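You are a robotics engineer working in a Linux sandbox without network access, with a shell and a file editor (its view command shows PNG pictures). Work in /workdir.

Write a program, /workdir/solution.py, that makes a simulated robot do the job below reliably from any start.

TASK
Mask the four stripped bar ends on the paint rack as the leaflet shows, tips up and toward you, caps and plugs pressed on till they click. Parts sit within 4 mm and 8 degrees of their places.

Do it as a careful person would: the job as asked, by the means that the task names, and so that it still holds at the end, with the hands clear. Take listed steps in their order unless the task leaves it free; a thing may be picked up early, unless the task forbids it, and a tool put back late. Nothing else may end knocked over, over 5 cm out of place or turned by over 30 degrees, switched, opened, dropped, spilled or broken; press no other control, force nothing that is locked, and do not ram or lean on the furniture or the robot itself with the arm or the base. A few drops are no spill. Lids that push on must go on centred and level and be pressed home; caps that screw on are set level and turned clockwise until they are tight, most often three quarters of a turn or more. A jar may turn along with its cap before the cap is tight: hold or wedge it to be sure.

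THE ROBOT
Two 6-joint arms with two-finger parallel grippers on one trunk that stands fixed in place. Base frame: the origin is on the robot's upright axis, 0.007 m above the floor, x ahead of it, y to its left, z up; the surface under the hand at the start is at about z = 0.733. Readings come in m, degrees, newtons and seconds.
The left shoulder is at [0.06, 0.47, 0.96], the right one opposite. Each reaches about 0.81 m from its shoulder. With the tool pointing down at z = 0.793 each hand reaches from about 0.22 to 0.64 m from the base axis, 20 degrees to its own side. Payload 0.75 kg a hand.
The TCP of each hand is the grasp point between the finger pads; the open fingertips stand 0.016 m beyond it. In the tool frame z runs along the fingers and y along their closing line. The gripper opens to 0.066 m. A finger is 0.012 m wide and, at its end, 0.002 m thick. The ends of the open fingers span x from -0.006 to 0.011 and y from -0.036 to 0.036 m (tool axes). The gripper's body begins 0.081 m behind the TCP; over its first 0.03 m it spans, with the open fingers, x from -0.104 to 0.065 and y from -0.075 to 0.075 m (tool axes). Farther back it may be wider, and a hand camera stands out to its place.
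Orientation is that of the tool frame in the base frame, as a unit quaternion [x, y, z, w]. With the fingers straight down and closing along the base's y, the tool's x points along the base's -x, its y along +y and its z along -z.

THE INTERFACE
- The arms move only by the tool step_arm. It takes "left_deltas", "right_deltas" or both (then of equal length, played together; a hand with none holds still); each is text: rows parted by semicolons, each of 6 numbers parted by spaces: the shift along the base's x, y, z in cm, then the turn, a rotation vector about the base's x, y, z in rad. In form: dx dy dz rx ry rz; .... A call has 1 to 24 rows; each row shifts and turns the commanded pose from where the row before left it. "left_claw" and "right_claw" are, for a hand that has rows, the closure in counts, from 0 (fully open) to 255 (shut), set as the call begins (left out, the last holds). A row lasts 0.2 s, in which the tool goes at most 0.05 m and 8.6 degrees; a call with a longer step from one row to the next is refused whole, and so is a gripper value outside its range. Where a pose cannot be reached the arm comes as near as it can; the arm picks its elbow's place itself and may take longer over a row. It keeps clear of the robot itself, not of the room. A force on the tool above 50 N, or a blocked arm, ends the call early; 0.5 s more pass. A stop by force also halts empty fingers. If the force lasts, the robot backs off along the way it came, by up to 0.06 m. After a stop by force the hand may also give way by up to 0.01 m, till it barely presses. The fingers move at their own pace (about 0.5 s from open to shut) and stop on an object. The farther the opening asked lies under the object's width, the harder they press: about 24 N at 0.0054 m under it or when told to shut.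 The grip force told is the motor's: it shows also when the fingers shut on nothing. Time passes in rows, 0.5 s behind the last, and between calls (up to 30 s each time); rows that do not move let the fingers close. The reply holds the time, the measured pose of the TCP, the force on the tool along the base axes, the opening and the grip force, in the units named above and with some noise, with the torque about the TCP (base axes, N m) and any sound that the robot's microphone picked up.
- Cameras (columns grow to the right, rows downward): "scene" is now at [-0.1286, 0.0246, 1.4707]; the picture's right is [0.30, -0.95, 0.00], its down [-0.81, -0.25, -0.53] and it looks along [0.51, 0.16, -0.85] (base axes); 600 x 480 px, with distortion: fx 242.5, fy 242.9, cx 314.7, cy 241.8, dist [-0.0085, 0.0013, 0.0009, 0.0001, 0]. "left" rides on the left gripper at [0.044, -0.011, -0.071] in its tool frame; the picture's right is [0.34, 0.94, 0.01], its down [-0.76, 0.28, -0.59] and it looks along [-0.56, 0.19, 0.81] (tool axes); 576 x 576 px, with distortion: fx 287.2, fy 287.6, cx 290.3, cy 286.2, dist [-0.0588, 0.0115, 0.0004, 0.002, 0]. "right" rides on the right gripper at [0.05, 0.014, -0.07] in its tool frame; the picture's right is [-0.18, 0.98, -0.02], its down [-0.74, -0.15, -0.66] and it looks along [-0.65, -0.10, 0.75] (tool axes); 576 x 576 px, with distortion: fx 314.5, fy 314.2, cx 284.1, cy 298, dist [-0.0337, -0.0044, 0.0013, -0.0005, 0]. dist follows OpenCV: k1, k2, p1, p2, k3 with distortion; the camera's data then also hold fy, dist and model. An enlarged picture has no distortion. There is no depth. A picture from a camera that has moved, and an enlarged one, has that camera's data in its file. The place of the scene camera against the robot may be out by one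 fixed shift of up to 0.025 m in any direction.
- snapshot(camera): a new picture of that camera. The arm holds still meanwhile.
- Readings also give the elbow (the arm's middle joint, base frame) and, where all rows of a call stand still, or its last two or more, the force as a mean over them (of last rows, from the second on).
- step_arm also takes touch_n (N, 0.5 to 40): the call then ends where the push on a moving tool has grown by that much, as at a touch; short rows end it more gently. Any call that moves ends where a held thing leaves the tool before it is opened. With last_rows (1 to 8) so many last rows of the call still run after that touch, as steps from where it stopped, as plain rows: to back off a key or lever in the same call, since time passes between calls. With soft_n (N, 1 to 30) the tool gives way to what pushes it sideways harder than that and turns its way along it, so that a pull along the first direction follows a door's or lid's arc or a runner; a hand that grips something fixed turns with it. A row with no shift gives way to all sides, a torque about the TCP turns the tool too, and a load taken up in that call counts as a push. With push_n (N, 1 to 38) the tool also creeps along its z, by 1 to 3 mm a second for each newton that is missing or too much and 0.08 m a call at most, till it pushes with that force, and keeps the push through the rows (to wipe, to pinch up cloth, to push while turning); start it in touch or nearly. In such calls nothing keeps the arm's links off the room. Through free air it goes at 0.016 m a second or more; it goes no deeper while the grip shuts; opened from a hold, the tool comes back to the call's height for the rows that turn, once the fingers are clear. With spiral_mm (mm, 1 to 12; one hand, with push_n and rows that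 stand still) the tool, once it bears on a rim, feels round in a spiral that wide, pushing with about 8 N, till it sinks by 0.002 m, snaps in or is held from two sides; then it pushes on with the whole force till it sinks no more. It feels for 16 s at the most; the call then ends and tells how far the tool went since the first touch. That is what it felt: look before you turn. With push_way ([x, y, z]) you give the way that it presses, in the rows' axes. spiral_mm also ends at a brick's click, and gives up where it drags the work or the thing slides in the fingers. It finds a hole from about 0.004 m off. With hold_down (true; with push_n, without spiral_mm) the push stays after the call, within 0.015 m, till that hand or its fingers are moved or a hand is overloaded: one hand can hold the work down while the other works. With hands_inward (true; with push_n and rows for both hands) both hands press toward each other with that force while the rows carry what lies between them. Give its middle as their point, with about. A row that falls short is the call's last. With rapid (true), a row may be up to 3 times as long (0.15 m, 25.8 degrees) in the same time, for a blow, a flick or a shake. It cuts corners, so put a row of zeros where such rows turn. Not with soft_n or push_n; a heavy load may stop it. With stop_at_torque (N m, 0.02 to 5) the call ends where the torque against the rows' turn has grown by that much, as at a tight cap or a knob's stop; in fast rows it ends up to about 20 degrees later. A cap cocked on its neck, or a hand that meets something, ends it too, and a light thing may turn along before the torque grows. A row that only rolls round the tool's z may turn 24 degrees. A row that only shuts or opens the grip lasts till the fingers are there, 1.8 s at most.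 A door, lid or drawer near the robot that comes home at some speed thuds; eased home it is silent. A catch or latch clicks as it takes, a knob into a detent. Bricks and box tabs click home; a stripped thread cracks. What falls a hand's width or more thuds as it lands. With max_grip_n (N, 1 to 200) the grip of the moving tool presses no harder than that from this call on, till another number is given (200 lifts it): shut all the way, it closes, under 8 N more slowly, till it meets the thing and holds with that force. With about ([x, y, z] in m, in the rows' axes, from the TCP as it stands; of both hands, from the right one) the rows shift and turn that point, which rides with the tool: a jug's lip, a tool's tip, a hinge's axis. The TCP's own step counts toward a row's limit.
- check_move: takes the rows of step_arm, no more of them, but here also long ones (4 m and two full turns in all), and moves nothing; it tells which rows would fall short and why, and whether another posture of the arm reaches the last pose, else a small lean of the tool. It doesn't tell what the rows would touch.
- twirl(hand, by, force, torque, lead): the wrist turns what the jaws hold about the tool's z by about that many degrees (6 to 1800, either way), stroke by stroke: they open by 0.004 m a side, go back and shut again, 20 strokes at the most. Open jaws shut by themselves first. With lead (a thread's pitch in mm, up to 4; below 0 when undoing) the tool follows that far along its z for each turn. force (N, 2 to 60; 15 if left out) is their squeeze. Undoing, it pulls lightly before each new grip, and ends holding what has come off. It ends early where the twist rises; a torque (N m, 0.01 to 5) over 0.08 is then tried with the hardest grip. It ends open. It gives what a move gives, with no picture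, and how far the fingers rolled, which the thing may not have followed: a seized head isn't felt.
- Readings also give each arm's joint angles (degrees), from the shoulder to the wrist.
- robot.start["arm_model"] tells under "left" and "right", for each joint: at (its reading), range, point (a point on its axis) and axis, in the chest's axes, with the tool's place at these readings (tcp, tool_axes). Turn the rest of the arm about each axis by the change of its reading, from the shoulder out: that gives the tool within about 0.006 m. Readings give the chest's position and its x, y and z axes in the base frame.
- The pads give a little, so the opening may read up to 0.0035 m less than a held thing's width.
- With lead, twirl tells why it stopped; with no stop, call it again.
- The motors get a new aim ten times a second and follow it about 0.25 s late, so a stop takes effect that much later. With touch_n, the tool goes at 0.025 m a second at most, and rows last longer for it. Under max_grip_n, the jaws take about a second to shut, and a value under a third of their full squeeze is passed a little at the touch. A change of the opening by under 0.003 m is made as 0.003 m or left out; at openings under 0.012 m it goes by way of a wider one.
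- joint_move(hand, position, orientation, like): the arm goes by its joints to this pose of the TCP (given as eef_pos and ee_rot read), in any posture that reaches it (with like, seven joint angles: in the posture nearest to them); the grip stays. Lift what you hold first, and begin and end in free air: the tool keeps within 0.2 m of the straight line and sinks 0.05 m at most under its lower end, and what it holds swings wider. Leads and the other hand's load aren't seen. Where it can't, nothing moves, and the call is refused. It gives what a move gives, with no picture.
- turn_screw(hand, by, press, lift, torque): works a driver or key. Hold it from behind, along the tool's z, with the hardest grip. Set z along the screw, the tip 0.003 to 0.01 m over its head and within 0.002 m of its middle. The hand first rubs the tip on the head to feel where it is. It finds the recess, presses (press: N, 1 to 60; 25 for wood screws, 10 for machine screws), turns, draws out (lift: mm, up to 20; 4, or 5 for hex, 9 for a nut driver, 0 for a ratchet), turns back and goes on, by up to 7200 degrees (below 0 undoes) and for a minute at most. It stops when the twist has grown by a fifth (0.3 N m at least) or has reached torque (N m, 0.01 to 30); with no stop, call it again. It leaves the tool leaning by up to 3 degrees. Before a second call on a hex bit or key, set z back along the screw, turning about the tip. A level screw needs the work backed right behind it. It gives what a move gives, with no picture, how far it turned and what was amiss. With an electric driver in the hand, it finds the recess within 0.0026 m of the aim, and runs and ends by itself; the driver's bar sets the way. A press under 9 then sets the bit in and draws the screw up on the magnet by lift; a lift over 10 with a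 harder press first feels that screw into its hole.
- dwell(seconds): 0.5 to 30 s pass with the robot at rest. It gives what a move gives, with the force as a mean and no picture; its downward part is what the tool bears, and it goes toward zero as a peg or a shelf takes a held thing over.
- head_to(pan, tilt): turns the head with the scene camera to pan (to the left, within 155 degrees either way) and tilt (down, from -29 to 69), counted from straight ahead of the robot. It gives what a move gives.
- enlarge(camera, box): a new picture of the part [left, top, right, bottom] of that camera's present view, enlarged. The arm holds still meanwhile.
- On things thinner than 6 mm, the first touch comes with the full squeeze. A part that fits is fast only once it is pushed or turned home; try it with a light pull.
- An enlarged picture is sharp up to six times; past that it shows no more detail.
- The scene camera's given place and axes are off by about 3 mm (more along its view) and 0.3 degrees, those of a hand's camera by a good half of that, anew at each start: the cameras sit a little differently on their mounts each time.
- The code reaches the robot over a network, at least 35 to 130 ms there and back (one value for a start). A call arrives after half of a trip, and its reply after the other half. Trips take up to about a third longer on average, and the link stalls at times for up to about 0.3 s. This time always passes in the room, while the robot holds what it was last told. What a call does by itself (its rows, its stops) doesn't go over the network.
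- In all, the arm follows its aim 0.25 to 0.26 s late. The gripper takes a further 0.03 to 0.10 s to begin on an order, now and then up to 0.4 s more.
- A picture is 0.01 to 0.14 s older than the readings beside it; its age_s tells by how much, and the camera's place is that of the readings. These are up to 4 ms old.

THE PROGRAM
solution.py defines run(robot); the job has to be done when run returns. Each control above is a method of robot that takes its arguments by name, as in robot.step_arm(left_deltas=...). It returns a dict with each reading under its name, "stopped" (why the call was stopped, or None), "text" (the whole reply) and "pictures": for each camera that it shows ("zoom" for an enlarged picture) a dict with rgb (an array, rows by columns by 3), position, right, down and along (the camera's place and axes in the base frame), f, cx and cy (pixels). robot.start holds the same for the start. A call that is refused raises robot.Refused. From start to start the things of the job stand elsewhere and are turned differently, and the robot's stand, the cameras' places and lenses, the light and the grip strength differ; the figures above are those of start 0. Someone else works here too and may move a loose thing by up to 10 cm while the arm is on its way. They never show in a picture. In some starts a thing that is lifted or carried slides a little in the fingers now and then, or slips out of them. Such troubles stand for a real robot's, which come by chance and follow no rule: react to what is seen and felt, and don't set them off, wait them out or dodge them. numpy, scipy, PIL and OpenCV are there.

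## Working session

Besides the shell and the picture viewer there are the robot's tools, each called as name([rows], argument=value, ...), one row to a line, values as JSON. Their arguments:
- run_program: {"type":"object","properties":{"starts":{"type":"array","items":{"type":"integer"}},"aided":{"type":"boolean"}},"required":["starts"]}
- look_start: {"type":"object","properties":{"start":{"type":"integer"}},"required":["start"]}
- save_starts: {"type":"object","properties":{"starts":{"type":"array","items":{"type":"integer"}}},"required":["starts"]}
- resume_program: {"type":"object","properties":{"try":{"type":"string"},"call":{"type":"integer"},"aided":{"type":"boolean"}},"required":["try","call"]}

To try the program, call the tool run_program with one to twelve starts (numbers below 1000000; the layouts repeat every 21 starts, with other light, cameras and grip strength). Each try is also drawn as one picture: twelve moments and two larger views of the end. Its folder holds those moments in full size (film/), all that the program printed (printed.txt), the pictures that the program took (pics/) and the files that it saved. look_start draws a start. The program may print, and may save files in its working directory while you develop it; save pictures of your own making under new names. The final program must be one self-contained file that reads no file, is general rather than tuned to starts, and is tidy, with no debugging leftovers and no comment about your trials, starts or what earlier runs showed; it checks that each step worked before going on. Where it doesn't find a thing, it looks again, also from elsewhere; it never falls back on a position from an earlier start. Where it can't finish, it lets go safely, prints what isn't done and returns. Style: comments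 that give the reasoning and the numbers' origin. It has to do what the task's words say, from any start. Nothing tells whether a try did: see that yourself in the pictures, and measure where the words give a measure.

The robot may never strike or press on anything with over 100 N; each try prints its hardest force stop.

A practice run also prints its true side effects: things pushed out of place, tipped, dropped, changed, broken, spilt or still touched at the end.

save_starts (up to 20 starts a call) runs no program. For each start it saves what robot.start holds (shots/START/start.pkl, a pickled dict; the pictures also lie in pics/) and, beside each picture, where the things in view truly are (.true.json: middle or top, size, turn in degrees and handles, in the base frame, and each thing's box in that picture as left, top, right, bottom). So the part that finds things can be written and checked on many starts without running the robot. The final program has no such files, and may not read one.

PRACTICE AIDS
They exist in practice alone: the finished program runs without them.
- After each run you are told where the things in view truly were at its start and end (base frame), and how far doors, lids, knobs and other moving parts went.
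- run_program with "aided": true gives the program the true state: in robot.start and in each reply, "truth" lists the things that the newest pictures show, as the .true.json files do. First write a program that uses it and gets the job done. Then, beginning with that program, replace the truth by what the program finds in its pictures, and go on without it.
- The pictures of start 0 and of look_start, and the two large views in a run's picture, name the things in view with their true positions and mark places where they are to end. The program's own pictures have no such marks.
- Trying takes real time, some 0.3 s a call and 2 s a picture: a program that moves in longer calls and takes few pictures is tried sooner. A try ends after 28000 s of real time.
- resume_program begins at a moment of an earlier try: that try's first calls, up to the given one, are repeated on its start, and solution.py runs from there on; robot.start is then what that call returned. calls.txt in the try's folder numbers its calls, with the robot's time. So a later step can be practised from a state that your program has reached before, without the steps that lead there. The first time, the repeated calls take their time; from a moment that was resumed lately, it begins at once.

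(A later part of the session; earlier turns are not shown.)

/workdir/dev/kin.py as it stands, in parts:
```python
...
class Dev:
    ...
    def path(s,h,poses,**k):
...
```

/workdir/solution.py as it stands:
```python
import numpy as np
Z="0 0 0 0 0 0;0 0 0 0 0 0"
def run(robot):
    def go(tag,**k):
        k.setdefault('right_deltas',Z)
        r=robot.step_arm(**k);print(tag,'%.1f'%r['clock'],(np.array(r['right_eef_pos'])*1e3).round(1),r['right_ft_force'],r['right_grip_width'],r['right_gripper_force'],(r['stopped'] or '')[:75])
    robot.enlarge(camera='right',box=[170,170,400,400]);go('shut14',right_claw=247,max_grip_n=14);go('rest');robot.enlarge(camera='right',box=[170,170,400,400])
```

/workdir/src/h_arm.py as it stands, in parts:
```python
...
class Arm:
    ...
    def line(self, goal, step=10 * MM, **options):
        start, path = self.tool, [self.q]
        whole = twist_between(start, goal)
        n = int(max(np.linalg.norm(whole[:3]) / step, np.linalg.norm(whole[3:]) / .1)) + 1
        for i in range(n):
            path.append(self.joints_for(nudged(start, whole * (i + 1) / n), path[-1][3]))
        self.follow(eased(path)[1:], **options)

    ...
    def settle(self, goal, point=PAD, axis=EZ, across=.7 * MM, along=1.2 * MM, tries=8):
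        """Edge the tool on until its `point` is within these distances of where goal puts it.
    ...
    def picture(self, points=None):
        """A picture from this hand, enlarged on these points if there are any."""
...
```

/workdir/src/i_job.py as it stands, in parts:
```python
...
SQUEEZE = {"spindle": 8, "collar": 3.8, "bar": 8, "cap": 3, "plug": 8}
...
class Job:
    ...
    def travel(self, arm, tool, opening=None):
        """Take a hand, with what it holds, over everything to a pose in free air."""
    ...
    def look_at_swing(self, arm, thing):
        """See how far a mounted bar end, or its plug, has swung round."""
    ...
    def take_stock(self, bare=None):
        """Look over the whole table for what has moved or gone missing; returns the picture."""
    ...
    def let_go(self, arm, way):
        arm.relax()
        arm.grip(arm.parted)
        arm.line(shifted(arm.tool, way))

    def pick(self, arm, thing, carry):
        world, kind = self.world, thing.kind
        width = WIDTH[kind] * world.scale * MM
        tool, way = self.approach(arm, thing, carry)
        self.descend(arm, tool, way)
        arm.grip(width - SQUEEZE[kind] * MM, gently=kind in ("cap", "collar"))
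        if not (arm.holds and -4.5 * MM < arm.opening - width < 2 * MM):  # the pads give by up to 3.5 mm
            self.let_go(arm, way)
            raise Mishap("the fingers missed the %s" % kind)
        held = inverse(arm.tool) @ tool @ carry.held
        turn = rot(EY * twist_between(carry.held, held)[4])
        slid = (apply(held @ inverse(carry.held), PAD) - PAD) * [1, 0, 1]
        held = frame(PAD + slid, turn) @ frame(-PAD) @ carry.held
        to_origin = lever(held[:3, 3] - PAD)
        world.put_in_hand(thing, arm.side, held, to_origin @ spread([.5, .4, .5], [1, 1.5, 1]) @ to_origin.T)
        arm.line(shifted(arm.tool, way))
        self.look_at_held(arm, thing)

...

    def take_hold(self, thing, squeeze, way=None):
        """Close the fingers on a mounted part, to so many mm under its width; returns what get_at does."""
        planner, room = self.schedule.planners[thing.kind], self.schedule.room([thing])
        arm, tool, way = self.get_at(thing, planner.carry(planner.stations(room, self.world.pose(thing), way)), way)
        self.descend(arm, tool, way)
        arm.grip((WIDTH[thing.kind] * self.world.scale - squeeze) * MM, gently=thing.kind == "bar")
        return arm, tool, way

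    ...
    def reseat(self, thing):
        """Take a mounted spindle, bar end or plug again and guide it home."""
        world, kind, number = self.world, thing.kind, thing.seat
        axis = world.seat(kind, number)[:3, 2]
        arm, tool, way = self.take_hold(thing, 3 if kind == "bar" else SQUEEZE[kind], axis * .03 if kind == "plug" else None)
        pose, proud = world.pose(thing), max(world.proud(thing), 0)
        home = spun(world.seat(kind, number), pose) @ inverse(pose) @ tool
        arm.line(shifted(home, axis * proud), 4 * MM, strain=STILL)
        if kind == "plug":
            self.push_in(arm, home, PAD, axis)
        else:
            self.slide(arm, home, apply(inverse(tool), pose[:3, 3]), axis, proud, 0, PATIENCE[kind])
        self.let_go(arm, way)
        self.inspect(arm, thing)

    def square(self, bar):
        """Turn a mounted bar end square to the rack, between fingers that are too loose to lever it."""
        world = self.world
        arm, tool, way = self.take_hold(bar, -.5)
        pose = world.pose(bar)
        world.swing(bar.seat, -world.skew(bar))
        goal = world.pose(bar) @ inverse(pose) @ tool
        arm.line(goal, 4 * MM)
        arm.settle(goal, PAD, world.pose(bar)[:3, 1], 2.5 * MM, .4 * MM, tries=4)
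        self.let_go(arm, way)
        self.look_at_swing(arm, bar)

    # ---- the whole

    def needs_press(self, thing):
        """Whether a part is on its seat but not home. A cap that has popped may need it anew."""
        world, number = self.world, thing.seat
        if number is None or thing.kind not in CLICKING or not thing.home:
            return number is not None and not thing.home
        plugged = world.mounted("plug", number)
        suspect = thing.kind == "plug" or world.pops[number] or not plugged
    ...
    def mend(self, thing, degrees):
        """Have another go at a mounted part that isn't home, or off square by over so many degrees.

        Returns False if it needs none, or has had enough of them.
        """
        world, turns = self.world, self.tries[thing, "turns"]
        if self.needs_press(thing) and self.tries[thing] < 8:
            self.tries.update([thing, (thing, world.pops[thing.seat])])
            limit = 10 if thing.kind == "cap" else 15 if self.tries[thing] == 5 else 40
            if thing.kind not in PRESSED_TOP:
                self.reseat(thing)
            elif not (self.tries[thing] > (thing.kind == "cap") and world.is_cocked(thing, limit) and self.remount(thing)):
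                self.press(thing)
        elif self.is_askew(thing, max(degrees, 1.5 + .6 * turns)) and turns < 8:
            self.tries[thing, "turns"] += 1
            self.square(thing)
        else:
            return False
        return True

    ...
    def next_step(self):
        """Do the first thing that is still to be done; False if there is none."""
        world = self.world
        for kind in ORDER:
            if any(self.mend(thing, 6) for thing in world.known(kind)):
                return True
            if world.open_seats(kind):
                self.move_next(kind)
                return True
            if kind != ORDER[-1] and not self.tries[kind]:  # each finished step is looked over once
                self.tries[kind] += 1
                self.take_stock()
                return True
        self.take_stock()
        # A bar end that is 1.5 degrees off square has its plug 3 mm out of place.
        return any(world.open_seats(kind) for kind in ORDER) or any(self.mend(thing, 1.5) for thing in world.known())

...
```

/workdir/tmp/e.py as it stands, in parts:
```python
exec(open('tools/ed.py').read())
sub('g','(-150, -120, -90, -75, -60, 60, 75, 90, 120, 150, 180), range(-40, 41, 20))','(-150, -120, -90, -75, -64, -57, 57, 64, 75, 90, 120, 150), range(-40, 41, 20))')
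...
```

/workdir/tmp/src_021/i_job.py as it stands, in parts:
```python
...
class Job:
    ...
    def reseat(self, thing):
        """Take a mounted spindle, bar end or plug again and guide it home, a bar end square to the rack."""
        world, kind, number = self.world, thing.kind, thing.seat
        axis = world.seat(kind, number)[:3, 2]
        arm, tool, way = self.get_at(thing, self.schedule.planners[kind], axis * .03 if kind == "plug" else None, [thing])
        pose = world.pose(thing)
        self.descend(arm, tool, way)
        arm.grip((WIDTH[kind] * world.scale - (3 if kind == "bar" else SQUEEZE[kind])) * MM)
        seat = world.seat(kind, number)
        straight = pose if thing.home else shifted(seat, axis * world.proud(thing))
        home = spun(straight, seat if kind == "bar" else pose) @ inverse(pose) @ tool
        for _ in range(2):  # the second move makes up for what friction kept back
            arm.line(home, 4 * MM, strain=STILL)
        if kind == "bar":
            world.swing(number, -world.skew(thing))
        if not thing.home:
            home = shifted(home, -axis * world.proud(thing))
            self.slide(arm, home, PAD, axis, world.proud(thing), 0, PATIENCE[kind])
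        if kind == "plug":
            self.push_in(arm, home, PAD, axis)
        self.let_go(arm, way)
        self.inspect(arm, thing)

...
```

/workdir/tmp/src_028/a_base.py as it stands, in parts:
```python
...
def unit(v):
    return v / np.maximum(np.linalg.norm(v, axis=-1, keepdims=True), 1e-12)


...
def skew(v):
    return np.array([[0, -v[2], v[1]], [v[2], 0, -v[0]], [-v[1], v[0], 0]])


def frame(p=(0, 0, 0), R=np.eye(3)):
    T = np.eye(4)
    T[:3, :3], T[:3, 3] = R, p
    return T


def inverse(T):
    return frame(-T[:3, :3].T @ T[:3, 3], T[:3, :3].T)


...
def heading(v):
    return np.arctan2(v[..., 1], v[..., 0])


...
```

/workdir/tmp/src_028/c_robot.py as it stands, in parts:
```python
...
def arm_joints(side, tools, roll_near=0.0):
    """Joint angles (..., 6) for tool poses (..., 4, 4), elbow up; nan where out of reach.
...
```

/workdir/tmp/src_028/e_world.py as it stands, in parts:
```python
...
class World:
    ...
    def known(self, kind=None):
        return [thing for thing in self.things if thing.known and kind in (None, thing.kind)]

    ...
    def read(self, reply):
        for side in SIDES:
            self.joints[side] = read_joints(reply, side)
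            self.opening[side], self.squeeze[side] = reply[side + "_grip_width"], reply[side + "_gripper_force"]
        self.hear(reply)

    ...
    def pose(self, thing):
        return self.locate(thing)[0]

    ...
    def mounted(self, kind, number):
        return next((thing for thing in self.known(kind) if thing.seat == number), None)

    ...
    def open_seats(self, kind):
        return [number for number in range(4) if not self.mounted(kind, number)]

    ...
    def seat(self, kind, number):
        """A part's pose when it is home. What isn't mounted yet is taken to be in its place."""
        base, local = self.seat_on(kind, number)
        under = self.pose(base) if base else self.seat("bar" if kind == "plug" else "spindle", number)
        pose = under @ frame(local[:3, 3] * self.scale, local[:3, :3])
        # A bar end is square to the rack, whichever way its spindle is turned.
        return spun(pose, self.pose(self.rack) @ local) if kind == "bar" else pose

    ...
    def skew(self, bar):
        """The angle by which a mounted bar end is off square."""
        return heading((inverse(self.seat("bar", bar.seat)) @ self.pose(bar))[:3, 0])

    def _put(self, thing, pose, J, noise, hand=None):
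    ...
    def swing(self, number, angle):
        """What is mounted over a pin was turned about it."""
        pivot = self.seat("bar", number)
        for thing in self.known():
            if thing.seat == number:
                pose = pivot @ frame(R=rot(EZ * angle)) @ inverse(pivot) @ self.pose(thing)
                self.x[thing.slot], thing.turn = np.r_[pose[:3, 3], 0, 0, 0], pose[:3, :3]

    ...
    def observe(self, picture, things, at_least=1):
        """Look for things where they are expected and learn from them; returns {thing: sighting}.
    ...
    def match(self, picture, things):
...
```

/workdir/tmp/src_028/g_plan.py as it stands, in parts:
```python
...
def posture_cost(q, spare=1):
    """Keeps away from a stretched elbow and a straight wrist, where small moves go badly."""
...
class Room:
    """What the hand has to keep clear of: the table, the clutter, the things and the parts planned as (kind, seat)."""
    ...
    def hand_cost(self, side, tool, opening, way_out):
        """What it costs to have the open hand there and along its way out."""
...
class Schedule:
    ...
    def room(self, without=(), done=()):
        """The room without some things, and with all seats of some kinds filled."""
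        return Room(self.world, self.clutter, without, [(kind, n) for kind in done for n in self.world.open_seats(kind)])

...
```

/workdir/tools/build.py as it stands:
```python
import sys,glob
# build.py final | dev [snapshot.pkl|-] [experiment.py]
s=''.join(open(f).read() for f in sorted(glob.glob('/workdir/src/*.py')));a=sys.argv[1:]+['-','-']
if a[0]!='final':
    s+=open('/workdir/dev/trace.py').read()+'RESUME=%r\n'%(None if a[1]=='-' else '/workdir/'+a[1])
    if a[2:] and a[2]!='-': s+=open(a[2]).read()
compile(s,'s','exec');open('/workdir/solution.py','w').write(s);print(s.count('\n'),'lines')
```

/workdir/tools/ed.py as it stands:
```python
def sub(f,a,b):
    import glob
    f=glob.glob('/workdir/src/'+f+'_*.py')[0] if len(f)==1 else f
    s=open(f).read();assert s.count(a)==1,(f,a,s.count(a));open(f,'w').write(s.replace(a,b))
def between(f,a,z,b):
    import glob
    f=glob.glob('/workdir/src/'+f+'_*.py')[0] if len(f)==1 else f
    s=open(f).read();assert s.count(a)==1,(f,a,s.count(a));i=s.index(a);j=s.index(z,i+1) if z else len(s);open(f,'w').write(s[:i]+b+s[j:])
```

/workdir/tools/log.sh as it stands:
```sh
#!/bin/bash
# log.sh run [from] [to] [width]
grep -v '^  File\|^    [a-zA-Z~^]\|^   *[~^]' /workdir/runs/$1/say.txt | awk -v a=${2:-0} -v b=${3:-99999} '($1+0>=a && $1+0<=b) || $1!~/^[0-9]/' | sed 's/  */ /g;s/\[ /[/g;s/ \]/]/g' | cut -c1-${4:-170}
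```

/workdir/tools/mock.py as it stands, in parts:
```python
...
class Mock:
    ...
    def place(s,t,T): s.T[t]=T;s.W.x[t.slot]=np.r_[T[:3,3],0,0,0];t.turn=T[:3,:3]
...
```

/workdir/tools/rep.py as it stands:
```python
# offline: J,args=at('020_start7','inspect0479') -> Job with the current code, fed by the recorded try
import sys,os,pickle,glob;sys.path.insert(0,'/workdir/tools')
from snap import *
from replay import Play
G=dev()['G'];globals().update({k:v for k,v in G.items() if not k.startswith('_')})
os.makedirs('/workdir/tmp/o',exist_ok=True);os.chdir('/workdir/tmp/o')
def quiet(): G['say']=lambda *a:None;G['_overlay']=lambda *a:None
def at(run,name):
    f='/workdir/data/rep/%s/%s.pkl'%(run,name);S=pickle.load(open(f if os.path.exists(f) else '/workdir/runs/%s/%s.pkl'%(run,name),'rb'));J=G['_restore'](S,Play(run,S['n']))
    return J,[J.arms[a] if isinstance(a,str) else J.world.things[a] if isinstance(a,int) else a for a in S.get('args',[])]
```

```bash
cd /workdir && tail -22 dev/trace.py | cut -c1-260; ls data/rep/028_start239 | grep take_ | tail -2; sed -n 1,12p dev/expC.py | cut -c1-200
```

```text
    _D.n=S['n'];return J
_nc=Schedule.next_carry
def _next(S,*a,**k):
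    if _D.job.robot: _pk.dump(_snap(_D.job),open('s%04d.pkl'%_D.n,'wb'))
    return _nc(S,*a,**k)
Schedule.next_carry=_next
_route=route
def route(room,side,start,goal,hand):
    rows=_route(room,side,start,goal,hand);R=np.array([start]+rows);P=np.vstack([apply(arm_pose(side,q)[0],hand) for q in np.vstack(np.linspace(R[:-1],R[1:],4)[1:])]);g=room.gaps(P).min();c=room.in_clutter(P)
    if g<.006 or c>0: say('!! TIGHT %.1f clutter %.0f'%(g/MM,c/MM))
    return rows
_run=run
def run(robot):
    _pk.dump(dict(robot.start),open('start.pkl','wb'));robot=_Robot(robot);t0=_tm.time()
    try:
        if RESUME:
            cv2.setNumThreads(1);J=_restore(_pk.load(open(RESUME,'rb')),robot);J.world.read(robot.start);experiment(J) if 'experiment' in globals() else (J.work(),J.finish())
        else: _run(robot)
    except Exception: say(_tb.format_exc());print(_tb.format_exc()[-300:])
    finally:
        if _D.job and _D.job.clutter: _pk.dump(_snap(_D.job),open('s%04d.pkl'%_D.n,'wb'))
        _pk.dump(_D.log,open('log.pkl','wb'));say('END cpu %.0f real %.0f'%(_tm.process_time(),_tm.time()-t0))
take_stock0798.pkl
take_stock0817.pkl


def experiment(J):
    R=J.robot;Z='0 0 0 0 0 0;0 0 0 0 0 0'
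    for name,k in (('143',dict(right_claw=143)),('140',dict(right_claw=140)),('146',dict(right_claw=146)),('150',dict(right_claw=150)),('143m8',dict(right_claw=143,max_grip_n=8)),('255m6',dict(right_c
        out=[]
        for i in range(5):
            t=R.step_arm(right_deltas=Z,right_claw=93)['clock'];r=R.step_arm(right_deltas=Z,**k);s=R.step_arm(right_deltas=Z)
            out.append('%.1f/%.0f/%.1fs%s>%.1f'%(r['right_grip_width']*1e3,r['right_gripper_force'],r['clock']-t,'!' if r['stopped'] else '',s['right_grip_width']*1e3))
        print(name,*out)
```

```bash
cd /workdir && export OMP_NUM_THREADS=1; ls runs/028_start239/s*.pkl | tail -2; cat > dev/expD.py <<'E'


def experiment(J):
    W=J.world;arm=J.arms['right'];target=W.pose(W.mounted('plug',1))[:3,3];room=Room(W,J.clutter);best=None
    for az,el,dist,roll in product(range(-60,1,10),(10,20,30),(.15,.17),range(0,360,20)):
        along=rot(EZ*-az*DEG)@rot(EY*el*DEG)@EX;z=along;x=unit(np.cross(z,EZ));cam=frame(target-along*dist,np.c_[x,np.cross(z,x),z]@rot(EZ*roll*DEG));tool=cam@inverse(W.mounts['right'])
        c=posture_cost(arm_joints('right',tool))+el/15+abs(az+20)/40
        if np.isfinite(c) and (best is None or c<best[0]) and room.hand_cost('right',tool,WIDEST,.02*EZ)<.1: best=c,tool,(az,el,dist,roll)
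    print(best[0],best[2])
    if J.robot: J.travel(arm,best[1],WIDEST);W.observe(arm.picture(),W.known())
E
cat tools/snap.py | cut -c1-250 | head -12; EXTRA=dev/expD.py timeout 200 python -u - <<'E'
import sys;sys.path.insert(0,'/workdir/tools')
from rep import *
J,_=at('028_start239','s0824');J.robot=None;experiment(J)
E
python tools/build.py dev runs/028_start239/s0824.pkl dev/expD.py
```

```text
runs/028_start239/s0824.pkl
runs/028_start239/start.pkl
import sys,pickle,glob;sys.path.insert(0,'/workdir/tools')
def dev():
    g={'RESUME':None}
    for f in sorted(glob.glob('/workdir/src/*.py'))+['/workdir/dev/trace.py']+__import__('os').environ.get('EXTRA','').split(): exec(compile(open(f).read(),f,'exec'),g)
    g['say']=print
    g['snap']=lambda f:g['_restore'](pickle.load(open('/workdir/runs/'+f,'rb')),None)
    g['nm']=g['_nm'];g['G']=g
    return {k:v for k,v in g.items() if not k.startswith('__')}
0.7130591148650607 (-20, 10, 0.17, 240)
2781 lines
```

resume_program(try="028_start239", call=824)

```text
start 239: the program ran to its end; ended at 1301 s after 2 calls; force stops 0; side effects: none; picture: runs/031_start239/film.png
truly, at the start (base frame, m): wooden spindle middle [0.374, -0.019, 0.773], turned 139.0 degrees; masking collar middle [0.63, -0.054, 0.74], turned -25.0 degrees; stripped bar end middle [0.532, 0.158, 0.757], turned 8.0 degrees; wooden spindle middle [0.373, 0.062, 0.773], turned 153.0 degrees; masking collar middle [0.354, 0.105, 0.74], turned -103.0 degrees; stripped bar end middle [0.287, -0.067, 0.757], turned -87.0 degrees; wooden spindle middle [0.465, -0.15, 0.773], turned -60.0 degrees; masking collar middle [0.506, -0.347, 0.74], turned -12.0 degrees; stripped bar end middle [0.543, -0.211, 0.757], turned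 177.0 degrees; wooden spindle middle [0.404, -0.33, 0.773], turned 93.0 degrees; masking collar middle [0.484, 0.074, 0.74], turned -145.0 degrees; stripped bar end middle [0.529, -0.275, 0.757], turned -167.0 degrees; masking cap middle [0.306, 0.128, 0.744], turned -16.0 degrees; masking plug middle [0.461, 0.224, 0.755], turned 164.0 degrees; masking cap middle [0.321, 0.234, 0.744], turned -166.0 degrees; masking plug middle [0.508, 0.221, 0.755], turned 110.0 degrees
truly, at the end (base frame, m): wooden spindle middle [0.573, 0.013, 0.791], turned 112.0 degrees; masking collar middle [0.575, -0.05, 0.79], turned -11.0 degrees; stripped bar end middle [0.527, 0.075, 0.815], turned -179.0 degrees; wooden spindle middle [0.572, 0.076, 0.791], turned 143.0 degrees; masking collar middle [0.573, 0.012, 0.79], turned -2.0 degrees; stripped bar end middle [0.528, 0.011, 0.815], turned -178.0 degrees; wooden spindle middle [0.576, -0.114, 0.791], turned -46.0 degrees; masking collar middle [0.576, -0.114, 0.79], turned 59.0 degrees; stripped bar end middle [0.529, -0.053, 0.814], turned -178.0 degrees; wooden spindle middle [0.574, -0.051, 0.791], turned -95.0 degrees; masking collar middle [0.572, 0.076, 0.79], turned -169.0 degrees; stripped bar end middle [0.531, -0.115, 0.815], turned -178.0 degrees; masking cap middle [0.573, -0.051, 0.828], turned -42.0 degrees; masking plug middle [0.454, -0.117, 0.831], turned -84.0 degrees; masking cap middle [0.572, 0.013, 0.828], turned 153.0 degrees; masking plug middle [0.45, 0.074, 0.831], turned -49.0 degrees
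0.7130591148650607 (-20, 10, 0.17, 240)
```

```bash
cd /workdir && python - <<'E'
import cv2
im=cv2.imread('runs/031_start239/film.png');print(im.shape)
cv2.imwrite('tmp/v.png',cv2.resize(im[-400:,760:1160],None,fx=2.5,fy=2.5,interpolation=cv2.INTER_CUBIC))
E
```

```text
(1000, 1280, 3)
```

View /workdir/tmp/v.png

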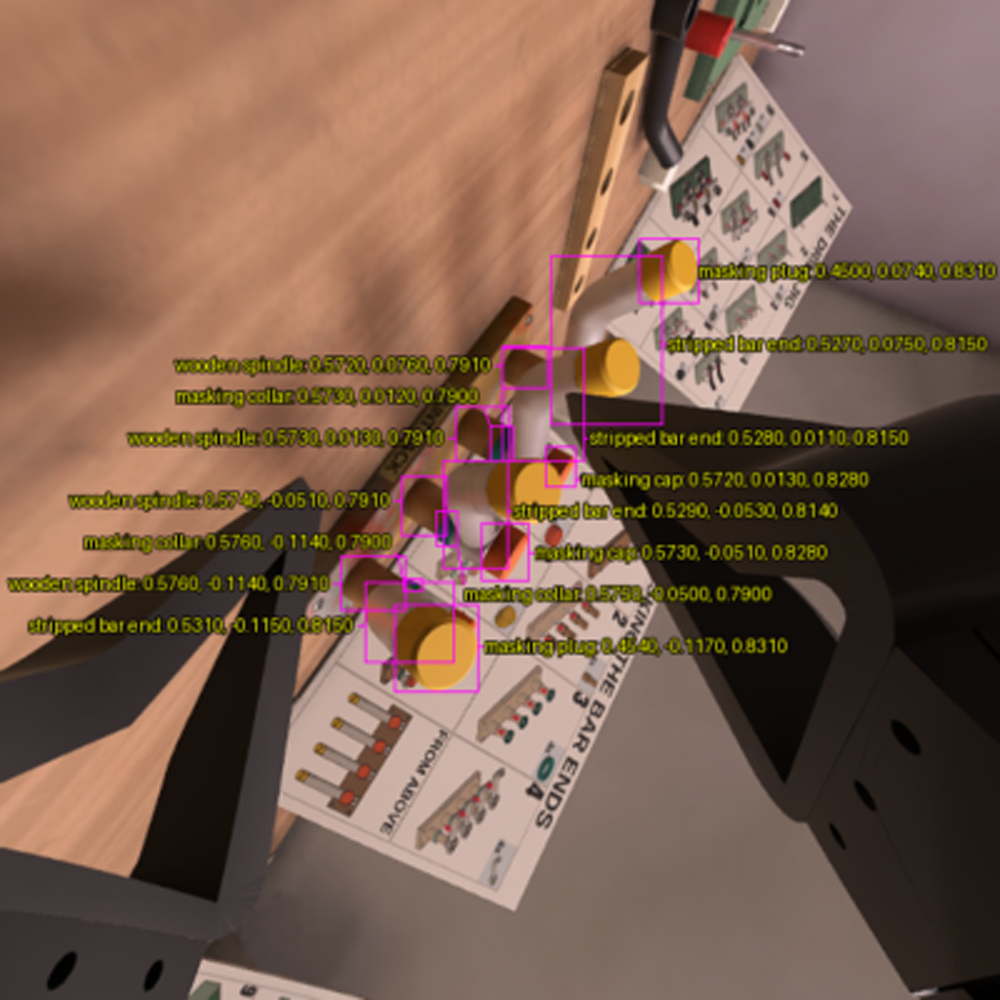

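```bash
cd /workdir && tools/log.sh 028_start236 704 768 150 | grep -v " see \| travel " | head -48
```

```text
 711 1108.4 sight bar2 q 0.80 #12/26 [-2.2 0.2 -0.2] [0.3 1.5 0.5]
 711 1108.4 sight bar3 q 0.71 #10/26 [1.1 0.3 0.] [-0.6 -0. -0.5]
 711 1108.4 sight bar0 q 0.69 #11/26 [0.6 0.5 -0.8] [0.4 -0.3 -0.3]
 711 1108.4 sight bar1 q 0.86 #13/26 [-1.7 0.1 -0.7] [0.3 0.9 0.3]
 711 1108.4 search_by_hand ..
 711 1108.4 square bar2
 714 1118.6 sight plug0 q 0.68 #9/18 [0.3 -0.1 0.3] [-0.2 -2.2 0.8]
 715 1120.5 line [0.5797 -0.0195 0.8277] [-0.9 -0.7 -0.4] [-0. -0.1 0.] F [-16.7 -11.4 7.2] w 30.8/0.0
 716 1122.9 line [0.5735 0.0115 0.8127] [0.1 -0. 0.2] [0.1 -0. 0.5] F [-18.5 -13.2 7.4] w 30.8/0.0
 717 1124.1 settle 1 [0.4 0.2 -0.2] [-0.1 0.1 0.1] q [34. 63. 58. -86. -35. -33.]
 718 1125.3 grip 21.3 F [-6.1 -4.3 3.7] w 21.3/0.2
 719 1127.0 line [0.5728 0.0143 0.8123] [0.8 0.9 -1.3] [0. -0.1 0.] F [20.9 13.7 -12.5] w 21.3/0.4
 720 1128.2 settle 1 [-0.6 -0.3 -0.9] [-0. 0.2 -0.2] q [35. 62. 60. -83. -33. -36.]
 721 1129.4 grip 30.7 F [18.9 14.4 -12.1] w 31.1/0.0
 722 1131.8 line [0.5805 -0.027 0.8308] [-1.8 1.6 0.7] [0.2 0.3 0.1] F [17.9 13. -9.9] w 31.1/0.0
 723 1131.8 sight plug0 q 0.57 #11/18 [-0.9 3.9 -0.3] [-2.5 0.8 3.8]
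 723 1131.8 take_stock
 723 1131.8 overview
 731 1140.8 sight bar2 q 0.81 #13/26 [-1.7 0.1 -0.6] [0.2 0.6 -0.2]
 731 1140.8 sight bar3 q 0.71 #12/26 [-1. -0. 0.2] [1. 0.6 0.1]
 731 1140.8 sight bar0 q 0.71 #13/26 [-0.9 -0.2 -1.4] [-0.1 -0.3 -0.1]
 731 1140.8 sight bar1 q 0.87 #13/26 [-2.2 -0.1 -0.2] [-0.2 1. -0.]
 731 1140.8 search_by_hand ..
 731 1140.8 square bar3
 733 1147.1 sight plug2 q 0.94 #9/18 [0.5 0.3 -0.] [0.4 -0.2 0.8]
 734 1149.8 line [0.5696 0.2018 0.8196] [-0.5 -0. -0.5] [0.2 -0. 0.2] F [4.5 -3.6 4.6] w 30.4/0.0
 734 1149.8 settle 0 [-0.5 0. 0.5] [0.2 -0. 0.2] q [-29. 47. 63. 6. 60. -34.]
 735 1151.0 grip 21.3 F [-1.7 -0.4 3.3] w 22.7/0.0
 736 1152.6 line [0.5697 0.2003 0.8186] [-0. -1.1 2.1] [-0. -0.2 -0.4] F [-20.3 12.3 0.9] w 22.7/0.3
 737 1153.8 settle 1 [-1.3 0.1 -0.9] [0.3 0.2 0.1] q [-30. 48. 63. 6. 60. -36.]
 738 1154.8 grip 30.7 F [-6.4 3.7 2.4] w 30.4/0.1
 739 1157.2 line [0.5684 0.2013 0.8627] [-0. -0.5 0.4] [0. -0.2 -0.4] F [-3.4 1.8 -9.2] w 30.4/0.0
 740 1157.2 sight plug2 q 0.96 #10/18 [0.2 1.4 0.1] [-0.6 -0.2 2.3]
 740 1157.2 take_stock
 740 1157.2 overview
 747 1162.5 sight bar2 q 0.87 #12/26 [-0.8 0.1 -2.] [-0.2 -0.4 -0.1]
 747 1162.5 sight bar3 q 0.78 #12/26 [0.3 -0. -1.1] [-1. -1. -0.4]
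 747 1162.5 sight bar0 q 0.71 #12/26 [-0.1 -0.2 -1.3] [-0.1 -0.4 -0.]
 747 1162.5 sight bar1 q 0.87 #13/26 [-1.2 -0.1 -1.1] [-0.3 0.3 -0.1]
 747 1162.5 search_by_hand ..
 747 1162.5 square bar1
 750 1173.2 sight plug1 q 0.77 #9/18 [0.2 -0. 0.1] [-0.6 0.1 0.8]
 751 1175.9 line [0.5683 0.0812 0.8179] [-2.1 0.5 -0.2] [0.3 0.2 -0.4] F [-17. 16.5 3.3] w 30.4/0.1
 754 1179.5 settle 3 [-0.1 -0.4 -0.9] [0.2 -0.2 -0.1] q [-42. 53. 56. 21. 48. 119.]
 755 1180.7 grip 21.3 F [-5.2 4.8 2.6] w 22.7/0.2
 756 1182.3 line [0.568 0.0839 0.8168] [0.5 -1.5 1.3] [-0.4 0.1 0.3] F [19.6 -19.4 -5.4] w 22.7/0.1
 757 1183.5 settle 1 [1.2 -0.2 1.5] [0.2 -0.2 -0.1] q [-41. 52. 58. 19. 46. 123.]
 758 1184.7 grip 30.7 F [12. -12.2 -5.6] w 30.8/0.0
```

```bash
cd /workdir && python - <<'E'
import re,glob,numpy as np
out=[]
for f in sorted(glob.glob('runs/02[5-8]_*/say.txt')):
    on=False
    for l in open(f):
        l=re.sub(' +',' ',l.strip());p=l.split(' ',2)
        if len(p)<3: continue
        if p[2].startswith('square'): on=True
        m=re.match(r'grip (\S+) .* w (\S+)/(\S+)',p[2])
        if m and on: out.append('%s:%.1f/%s'%(f[14:17],float(m[2])-float(m[1]),m[3]));on=False
print(*out)
E
```

```text
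207:0.2/0.1 208:0.4/0.1 208:0.4/0.1 211:-0.4/0.1 212:0.3/0.0 212:0.3/0.1 212:0.3/0.1 213:-0.1/0.1 214:0.2/0.0 222:0.1/0.1 222:0.3/0.0 222:0.1/0.1 222:0.1/0.1 309:-0.6/1.8 309:1.5/0.1 309:1.0/0.0 310:1.6/0.2 310:-0.1/0.2 310:1.3/0.2 230:0.1/0.0 230:0.3/0.1 233:1.2/0.0 233:-0.3/1.1 234:-0.1/0.1 234:0.9/0.1 234:0.9/0.1 235:-0.7/1.6 236:0.0/0.2 236:1.4/0.0 236:1.4/0.2 237:-0.7/0.7 238:1.5/0.1 238:1.2/0.0 239:0.8/0.0
```

```bash
cd /workdir && export OMP_NUM_THREADS=1 && python - <<'E'
exec(open('tools/ed.py').read())
sub('e','''        """The angle by which a mounted bar end is off square."""
        return heading((inverse(self.seat("bar", bar.seat)) @ self.pose(bar))[:3, 0])
''','''        """The angle by which a mounted bar end is off square. Once it is plugged, the plug's place tells it best."""
        plug, back = self.mounted("plug", bar.seat), inverse(self.seat("bar", bar.seat))
        return heading((back @ self.pose(plug))[:3, 3] if plug and plug.home else (back @ self.pose(bar))[:3, 0])
''')
sub('i','''    def take_hold(self, thing, squeeze, way=None):
        """Close the fingers on a mounted part, to so many mm under its width; returns what get_at does."""
        planner, room = self.schedule.planners[thing.kind], self.schedule.room([thing])
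''','''    def take_hold(self, thing, squeeze):
        """Close the fingers on a mounted part, to so many mm under its width; returns what get_at does."""
        planner, room = self.schedule.planners[thing.kind], self.schedule.room([thing])
        way = self.world.seat("plug", thing.seat)[:3, 2] * .03 if thing.kind == "plug" else None
''')
sub('i','''gently=thing.kind == "bar")''','''gently=squeeze < 5)''')
sub('i','''gently=kind in ("cap", "collar"))''','''gently=SQUEEZE[kind] < 5)''')
sub('i','''3 if kind == "bar" else SQUEEZE[kind], axis * .03 if kind == "plug" else None)''','''3 if kind == "bar" else SQUEEZE[kind])''')
between('i','    def square(self, bar):','    # ---- the whole','''    def square(self, bar):
        """Turn a mounted bar end square to the rack, between fingers that are too loose to lever it.

        It is taken by its plug if it has one: there the fingers' play makes the smallest angle.
        """
        world, plug = self.world, self.world.mounted("plug", bar.seat)
        handle = plug if plug and plug.home else bar
        arm, tool, way = self.take_hold(handle, -.5)
        pose = world.pose(handle)
        world.swing(bar.seat, -world.skew(bar))
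        goal = world.pose(handle) @ inverse(pose) @ tool
        arm.line(goal, 4 * MM)
        arm.settle(goal, PAD, world.pose(bar)[:3, 1], 2.5 * MM, .4 * MM, tries=4)
        self.let_go(arm, way)
        self.look_at_swing(arm, handle)

''')
sub('i','''max(degrees, 1.5 + .6 * turns)''','''max(degrees, 1 + .4 * turns)''')
sub('i','''        # A bar end that is 1.5 degrees off square has its plug 3 mm out of place.
        return any(world.open_seats(kind) for kind in ORDER) or any(self.mend(thing, 1.5) for thing in world.known())''','''        # A bar end that is a degree off square has its plug 2 mm out of place.
        return any(world.open_seats(kind) for kind in ORDER) or any(self.mend(thing, 1) for thing in world.known())''')
E
grep -n "def square" -B2 -A20 src/i_job.py | head -30; cat tools/ed.py; python tools/build.py dev && timeout 400 python -u tools/mock.py 3 2>&1 | tail -3; grep -n "square" runs/mock3/say.txt
```

```text
472-        self.inspect(arm, thing)
473-
474:    def square(self, bar):
475-        """Turn a mounted bar end square to the rack, between fingers that are too loose to lever it.
476-
477-        It is taken by its plug if it has one: there the fingers' play makes the smallest angle.
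478-        """
479-        world, plug = self.world, self.world.mounted("plug", bar.seat)
480-        handle = plug if plug and plug.home else bar
481-        arm, tool, way = self.take_hold(handle, -.5)
482-        pose = world.pose(handle)
483-        world.swing(bar.seat, -world.skew(bar))
484-        goal = world.pose(handle) @ inverse(pose) @ tool
485-        arm.line(goal, 4 * MM)
486-        arm.settle(goal, PAD, world.pose(bar)[:3, 1], 2.5 * MM, .4 * MM, tries=4)
487-        self.let_go(arm, way)
488-        self.look_at_swing(arm, handle)
489-
490-    # ---- the whole
491-
492-    def needs_press(self, thing):
493-        """Whether a part is on its seat but not home. A cap that has popped may need it anew."""
494-        world, number = self.world, thing.seat
def sub(f,a,b):
    import glob
    f=glob.glob('/workdir/src/'+f+'_*.py')[0] if len(f)==1 else f
    s=open(f).read();assert s.count(a)==1,(f,a,s.count(a));open(f,'w').write(s.replace(a,b))
def between(f,a,z,b):
    import glob
    f=glob.glob('/workdir/src/'+f+'_*.py')[0] if len(f)==1 else f
    s=open(f).read();assert s.count(a)==1,(f,a,s.count(a));i=s.index(a);j=s.index(z,i+1) if z else len(s);open(f,'w').write(s[:i]+b+s[j:])
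2777 lines
All four bar ends are masked.
mock 3 calls 590 84s mounted 20 snapped 8 skew [-0.4, -0.2, 0.2, 0.6] hits [('cap3', 371), ('cap0', 401), ('cap2', 435), ('holder3', 495), ('holder3', 518), ('holder3', 541), ('holder3', 565)]
```

```bash
cd /workdir && for f in $(grep -l "held thing left" runs/0*/say.txt); do r=$(basename $(dirname $f)); awk -v r=$r '/ pick /{n++; k=$5} /!! DROP/{d=$1} /!! stopped.*held thing left/{print r, "call",$1, "pick#",n,k, $6,$7, (d&&$1-d<4?"(injected)":"")}' $f; done; cat tools/why.py | cut -c1-300; cat tmp/t2.py | cut -c1-300; cat tools/droptest.py | cut -c1-300
```

```text
010_start3 call 224 pick# 7 collar2 row 7 
021_start11 call 186 pick# 6 collar2 row 6 
021_start13 call 880 pick# 22 plug2 row 3 
021_start17 call 227 pick# 7 collar1 row 6 
021_start9 call 462 pick# 12 bar0 row 9 
025_start210 call 209 pick# 7 collar0 row 5 
025_start214 call 321 pick# 10 cap1 row 2 
025_start214 call 340 pick# 11 cap1 row 2 
025_start214 call 520 pick# 18 cap3 row 2 
025_start214 call 534 pick# 19 cap2 row 2 
025_start214 call 548 pick# 20 cap3 row 2 
025_start214 call 565 pick# 21 cap0 row 2 
025_start214 call 582 pick# 22 cap2 row 2 
025_start214 call 640 pick# 25 cap3 row 2 
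025_start214 call 655 pick# 26 cap2 row 2 
025_start214 call 713 pick# 28 cap3 row 2 
025_start214 call 728 pick# 29 cap1 row 2 
025_start214 call 789 pick# 31 cap1 row 2 
026_start214 call 316 pick#   row 2 
026_start214 call 319 pick#   row 2 
026_start214 call 322 pick#   row 2 
026_start214 call 325 pick#   row 2 
026_start214 call 328 pick#   row 2 
026_start214 call 331 pick#   row 2 
026_start214 call 334 pick#   row 2 
026_start214 call 335 pick#   row 2 
026_start214 call 337 pick#   row 2 
026_start214 call 338 pick#   row 2 
026_start214 call 340 pick#   row 2 
026_start214 call 349 pick#   row 2 
026_start214 call 352 pick#   row 2 
026_start214 call 355 pick#   row 2 
import sys,re,time;sys.path.insert(0,'/workdir/tools')
from droptest import *
for name in sys.argv[1:]:
    J=snap('../tmp/drop/%s.pkl'%name);W=J.world;S=Schedule(W,J.clutter);t=next(t for t in W.things[2:] if name.endswith(nm(t)));t0=time.time()
    try: print(name,'ok',finish(W,S,t.kind),'%.0fs'%(time.time()-t0));continue
    except Mishap: pass
    P=S.planners[t.kind];p=W.pose(t);room=S.room([t]);st=P.stations(room,p);reach=np.isfinite(P.totals(st)).sum();c=P.carry(st);free=P.carry(P.stations(S.room(W.things[1:]),p))
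    sk=W.skin(t.shape,p);near=sorted((round(cKDTree(W.skin(o.shape,W.pose(o))).query(sk[::5])[0].min()/MM),nm(o)) for o in W.known() if o is not t)[:3]
    print(name,sk.mean(0).round(3),'x',p[:3,0].round(1),'z',p[:3,2].round(1),'reachable ways',reach,'grasp %.1f'%c.cost,'alone %.1f'%free.cost,near,'rack',W.pose(W.rack)[:2,3].round(3),'%.0fs'%(time.time()-t0))
import sys,re,time;sys.path.insert(0,'/workdir/tools')
from droptest import *
for name in sys.argv[1:]:
    J=snap('../tmp/drop/%s.pkl'%name);W=J.world;S=Schedule(W,J.clutter);t=next(t for t in W.things[2:] if name.endswith(nm(t)));P=S.planners['bar'];room=S.room([t]);p=W.pose(t)
    print(name,'k %.3f'%W.scale,'tube h %.1f'%((apply(p,np.array([50,0,11.6])*MM*W.scale)[2]-W.table)/MM));st=P.stations(room,p)
    for i,h in enumerate(P.ways.held):
        T=inverse(h);roll=np.degrees(np.arctan2(T[1,2],-T[2,2]))
        if 45<abs(roll)<70 and (p@T)[2,2]<-.3 and h[0,0]<0:
            tool=p@T;print('  roll %.0f pitch %.0f open %.0f'%(roll,np.degrees(np.arcsin(T[0,2])),P.ways.openings[i]/MM),'own %.1f'%P.costs[0][i],'post',[round(s.cost[i,0],1) for s in st],'hand %.1f'%room.hand_cost('left',tool,P.ways.openings[i],way_up(tool)))
# droptest.py layouts... : per kind, one part falls near its place; can the planner finish that kind?  failures -> tmp/drop/*.pkl
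import sys,time,copy,os,pickle;sys.path.insert(0,'/workdir/tools')
from snap import *;globals().update(dev());G['say']=lambda *a:None;os.makedirs('/workdir/tmp/drop',exist_ok=True)
def do(W,t,c,num):
    if num is None:
        p=standing(t.kind,np.r_[c.end[:2,3],W.table],heading(c.end[:3,0])) if c.end[2,2]>.9 else c.end;W.put_on_table(t,p,1)
    else: W.put_on(t,*W.seat_on(t.kind,num),spread(.3,.3));t.seat=num
def finish(W,S,kind):
    n=0;out=''
    while W.open_seats(kind):
        t,c,num=S.next_carry(kind);n+=1
        if not c.side: c=S.sweep(t);d=unit((c.end-c.start)[:3,3]);out+='S%.0f'%(heading(d)/DEG);W.put_on_table(t,shifted(c.start,d*.027),1)
        else: out+='' if num is not None else 'T%.0f'%c.cost;do(W,t,c,num)
        if n>14: raise Mishap('loop')
    return out
def drop(W,clutter,t,rng):
    room=Room(W,clutter,[t]);k=t.kind;c=W.skin(t.shape,W.pose(t)).mean(0)
    for i in range(400):
        down=dict(spindle=ON_SIDE[k],collar=[-EZ],bar=ON_SIDE[k],cap=[EZ,EZ,EX,-EZ],plug=[EX,EX,EZ,-EZ])[k];down=down[rng.integers(len(down))]
        P=lying(W,k,np.r_[c[:2]+rng.normal(0,.015+i*1e-4,2),W.table],down,5);p=P[rng.integers(len(P))];free=lambda p:room.tree.query(W.skin(t.shape,p)[::3])[0].min()>.0016 and not any((abs(apply(inverse(W.pose(b)),W.skin(t.shape,p))[:,:2])<abs(b.shape.skin[:,:2]).max(0)*W.scale).all(1).any() for b i
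        if free(p): break
    if k!='bar' and rng.random()<.6:
        d=unit(np.cross(EZ,p[:3,2]))*rng.choice([-1,1]) if abs(p[2,2])<.5 else unit(np.r_[rng.normal(size=2),0])
        for _ in range(int(rng.uniform(20,80))):
            if free(shifted(p,d*MM)): p=shifted(p,d*MM)
    W.put_on_table(t,p,1);return p
if __name__=='__main__':
  for s in map(int,sys.argv[1:]):
    J=snap('../data/w%d.pkl'%(s%20));W=J.world;S=Schedule(W,J.clutter);rng=np.random.default_rng(s);line='%d '%s;t0=time.time()
    for kind in ORDER:
        for _ in range(rng.integers(4)): do(W,*S.next_carry(kind))
        t,c,num=S.next_carry(kind);keep=copy.deepcopy(G['_snap'](J));p=drop(W,J.clutter,t,rng);state=copy.deepcopy(G['_snap'](J));name='%d%s'%(s,nm(t));pickle.dump(state,open('/workdir/tmp/drop/%s.pkl'%name,'wb'))
        try: line+=' %s%+.0f:%s'%(t.kind[:2],p[2,2],finish(W,S,kind))
        except Mishap as e:
            line+=' [FAIL %s %+.0f %s]'%(name,p[2,2],'loop' if 'loop' in str(e) else '');J=G['_restore'](keep,None);W=J.world;S=Schedule(W,J.clutter)
            try: finish(W,S,kind)
            except Mishap: line+=' (stuck)';break
    print(line,'%.0fs'%(time.time()-t0),flush=True)
```

```bash
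cd /workdir && export OMP_NUM_THREADS=1 && ls tmp/drop | tr '\n' ' ' | cut -c1-900; cat > tmp/t3.py <<'E'
import sys,time;sys.path.insert(0,'/workdir/tools')
from rep import *
quiet();Job.search_by_hand=lambda *a:None
J,_=at('027_start302','take_stock0415');J.take_stock();pickle.dump(G['_snap'](J),open('/workdir/tmp/drop/302bar2.pkl','wb'))
E
timeout 200 python -u tmp/t3.py; timeout 350 python -u tools/why.py 302bar2 301spindle2 14plug0
```

```text
0bar3.pkl 0cap0.pkl 0collar1.pkl 0plug3.pkl 0spindle1.pkl 10bar0.pkl 10cap2.pkl 10collar2.pkl 10plug2.pkl 10spindle3.pkl 11bar3.pkl 11cap1.pkl 11collar3.pkl 11plug3.pkl 11spindle1.pkl 12bar1.pkl 12cap2.pkl 12collar1.pkl 12plug0.pkl 12spindle2.pkl 13bar2.pkl 13cap0.pkl 13collar1.pkl 13plug2.pkl 13spindle3.pkl 14bar2.pkl 14cap2.pkl 14collar1.pkl 14plug0.pkl 14spindle3.pkl 15bar2.pkl 15cap0.pkl 15collar1.pkl 15plug3.pkl 15spindle2.pkl 16cap1.pkl 16cap2.pkl 16collar1.pkl 16plug1.pkl 16spindle2.pkl 17cap0.pkl 17cap3.pkl 17collar1.pkl 17plug1.pkl 17spindle3.pkl 18bar2.pkl 18cap2.pkl 18collar3.pkl 18plug0.pkl 18spindle3.pkl 19bar0.pkl 19cap0.pkl 19collar0.pkl 19plug1.pkl 19spindle1.pkl 1bar0.pkl 1cap0.pkl 1collar1.pkl 1plug2.pkl 1spindle2.pkl 2bar0.pkl 2cap1.pkl 2collar3.pkl 2plug2.pkl 2spindle1.pkl 301spindle2.pkl 3cap1.pkl 3cap3.pkl 3collar0.pkl 3plug2.pkl 3spindle0.pkl 4bar2.pkl 4cap1.pkl 4c
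302bar2 ok T4 3s
301spindle2 ok S140T6 43s
14plug0 ok S180T7 14s
```

```bash
cd /workdir && python tools/build.py dev data/rep/027_start302/take_stock0415.pkl
```

```text
2777 lines
```

resume_program(try="027_start302", call=415)

```text
start 302: the program ran to its end; ended at 1491 s after 506 calls; force stops 1, the hardest at 50 N; side effects: none; picture: runs/032_start302/film.png
truly, at the start (base frame, m): wooden spindle middle [0.374, -0.019, 0.773], turned 139.0 degrees; masking collar middle [0.63, -0.054, 0.74], turned -25.0 degrees; stripped bar end middle [0.532, 0.158, 0.757], turned 8.0 degrees; wooden spindle middle [0.373, 0.061, 0.773], turned 153.0 degrees; masking collar middle [0.354, 0.105, 0.74], turned -103.0 degrees; stripped bar end middle [0.287, -0.067, 0.757], turned -87.0 degrees; wooden spindle middle [0.465, -0.15, 0.773], turned -60.0 degrees; masking collar middle [0.506, -0.347, 0.74], turned -12.0 degrees; stripped bar end middle [0.543, -0.211, 0.757], turned 177.0 degrees; wooden spindle middle [0.404, -0.33, 0.773], turned 93.0 degrees; masking collar middle [0.484, 0.074, 0.74], turned -145.0 degrees; stripped bar end middle [0.529, -0.275, 0.757], turned -167.0 degrees; masking cap middle [0.306, 0.128, 0.744], turned -16.0 degrees; masking plug middle [0.461, 0.224, 0.755], turned 164.0 degrees; masking cap middle [0.321, 0.234, 0.744], turned -166.0 degrees; masking plug middle [0.508, 0.221, 0.755], turned 110.0 degrees
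truly, at the end (base frame, m): wooden spindle middle [0.573, 0.013, 0.791], turned -67.0 degrees; masking collar middle [0.575, -0.051, 0.79], turned 55.0 degrees; stripped bar end middle [0.527, 0.075, 0.815], turned -179.0 degrees; wooden spindle middle [0.572, 0.076, 0.791], turned 151.0 degrees; masking collar middle [0.573, 0.013, 0.79], turned -4.0 degrees; stripped bar end middle [0.528, 0.012, 0.815], turned -179.0 degrees; wooden spindle middle [0.574, -0.051, 0.791], turned -93.0 degrees; masking collar middle [0.576, -0.114, 0.79], turned 60.0 degrees; stripped bar end middle [0.531, -0.116, 0.815], turned -178.0 degrees; wooden spindle middle [0.576, -0.114, 0.791], turned 152.0 degrees; masking collar middle [0.572, 0.076, 0.79], turned -119.0 degrees; stripped bar end middle [0.529, -0.052, 0.815], turned -179.0 degrees; masking cap middle [0.573, -0.051, 0.828], turned -41.0 degrees; masking plug middle [0.454, -0.118, 0.831], turned -91.0 degrees; masking cap middle [0.572, 0.012, 0.828], turned 154.0 degrees; masking plug middle [0.452, -0.053, 0.83], turned 123.0 degrees
All four bar ends are masked.
```

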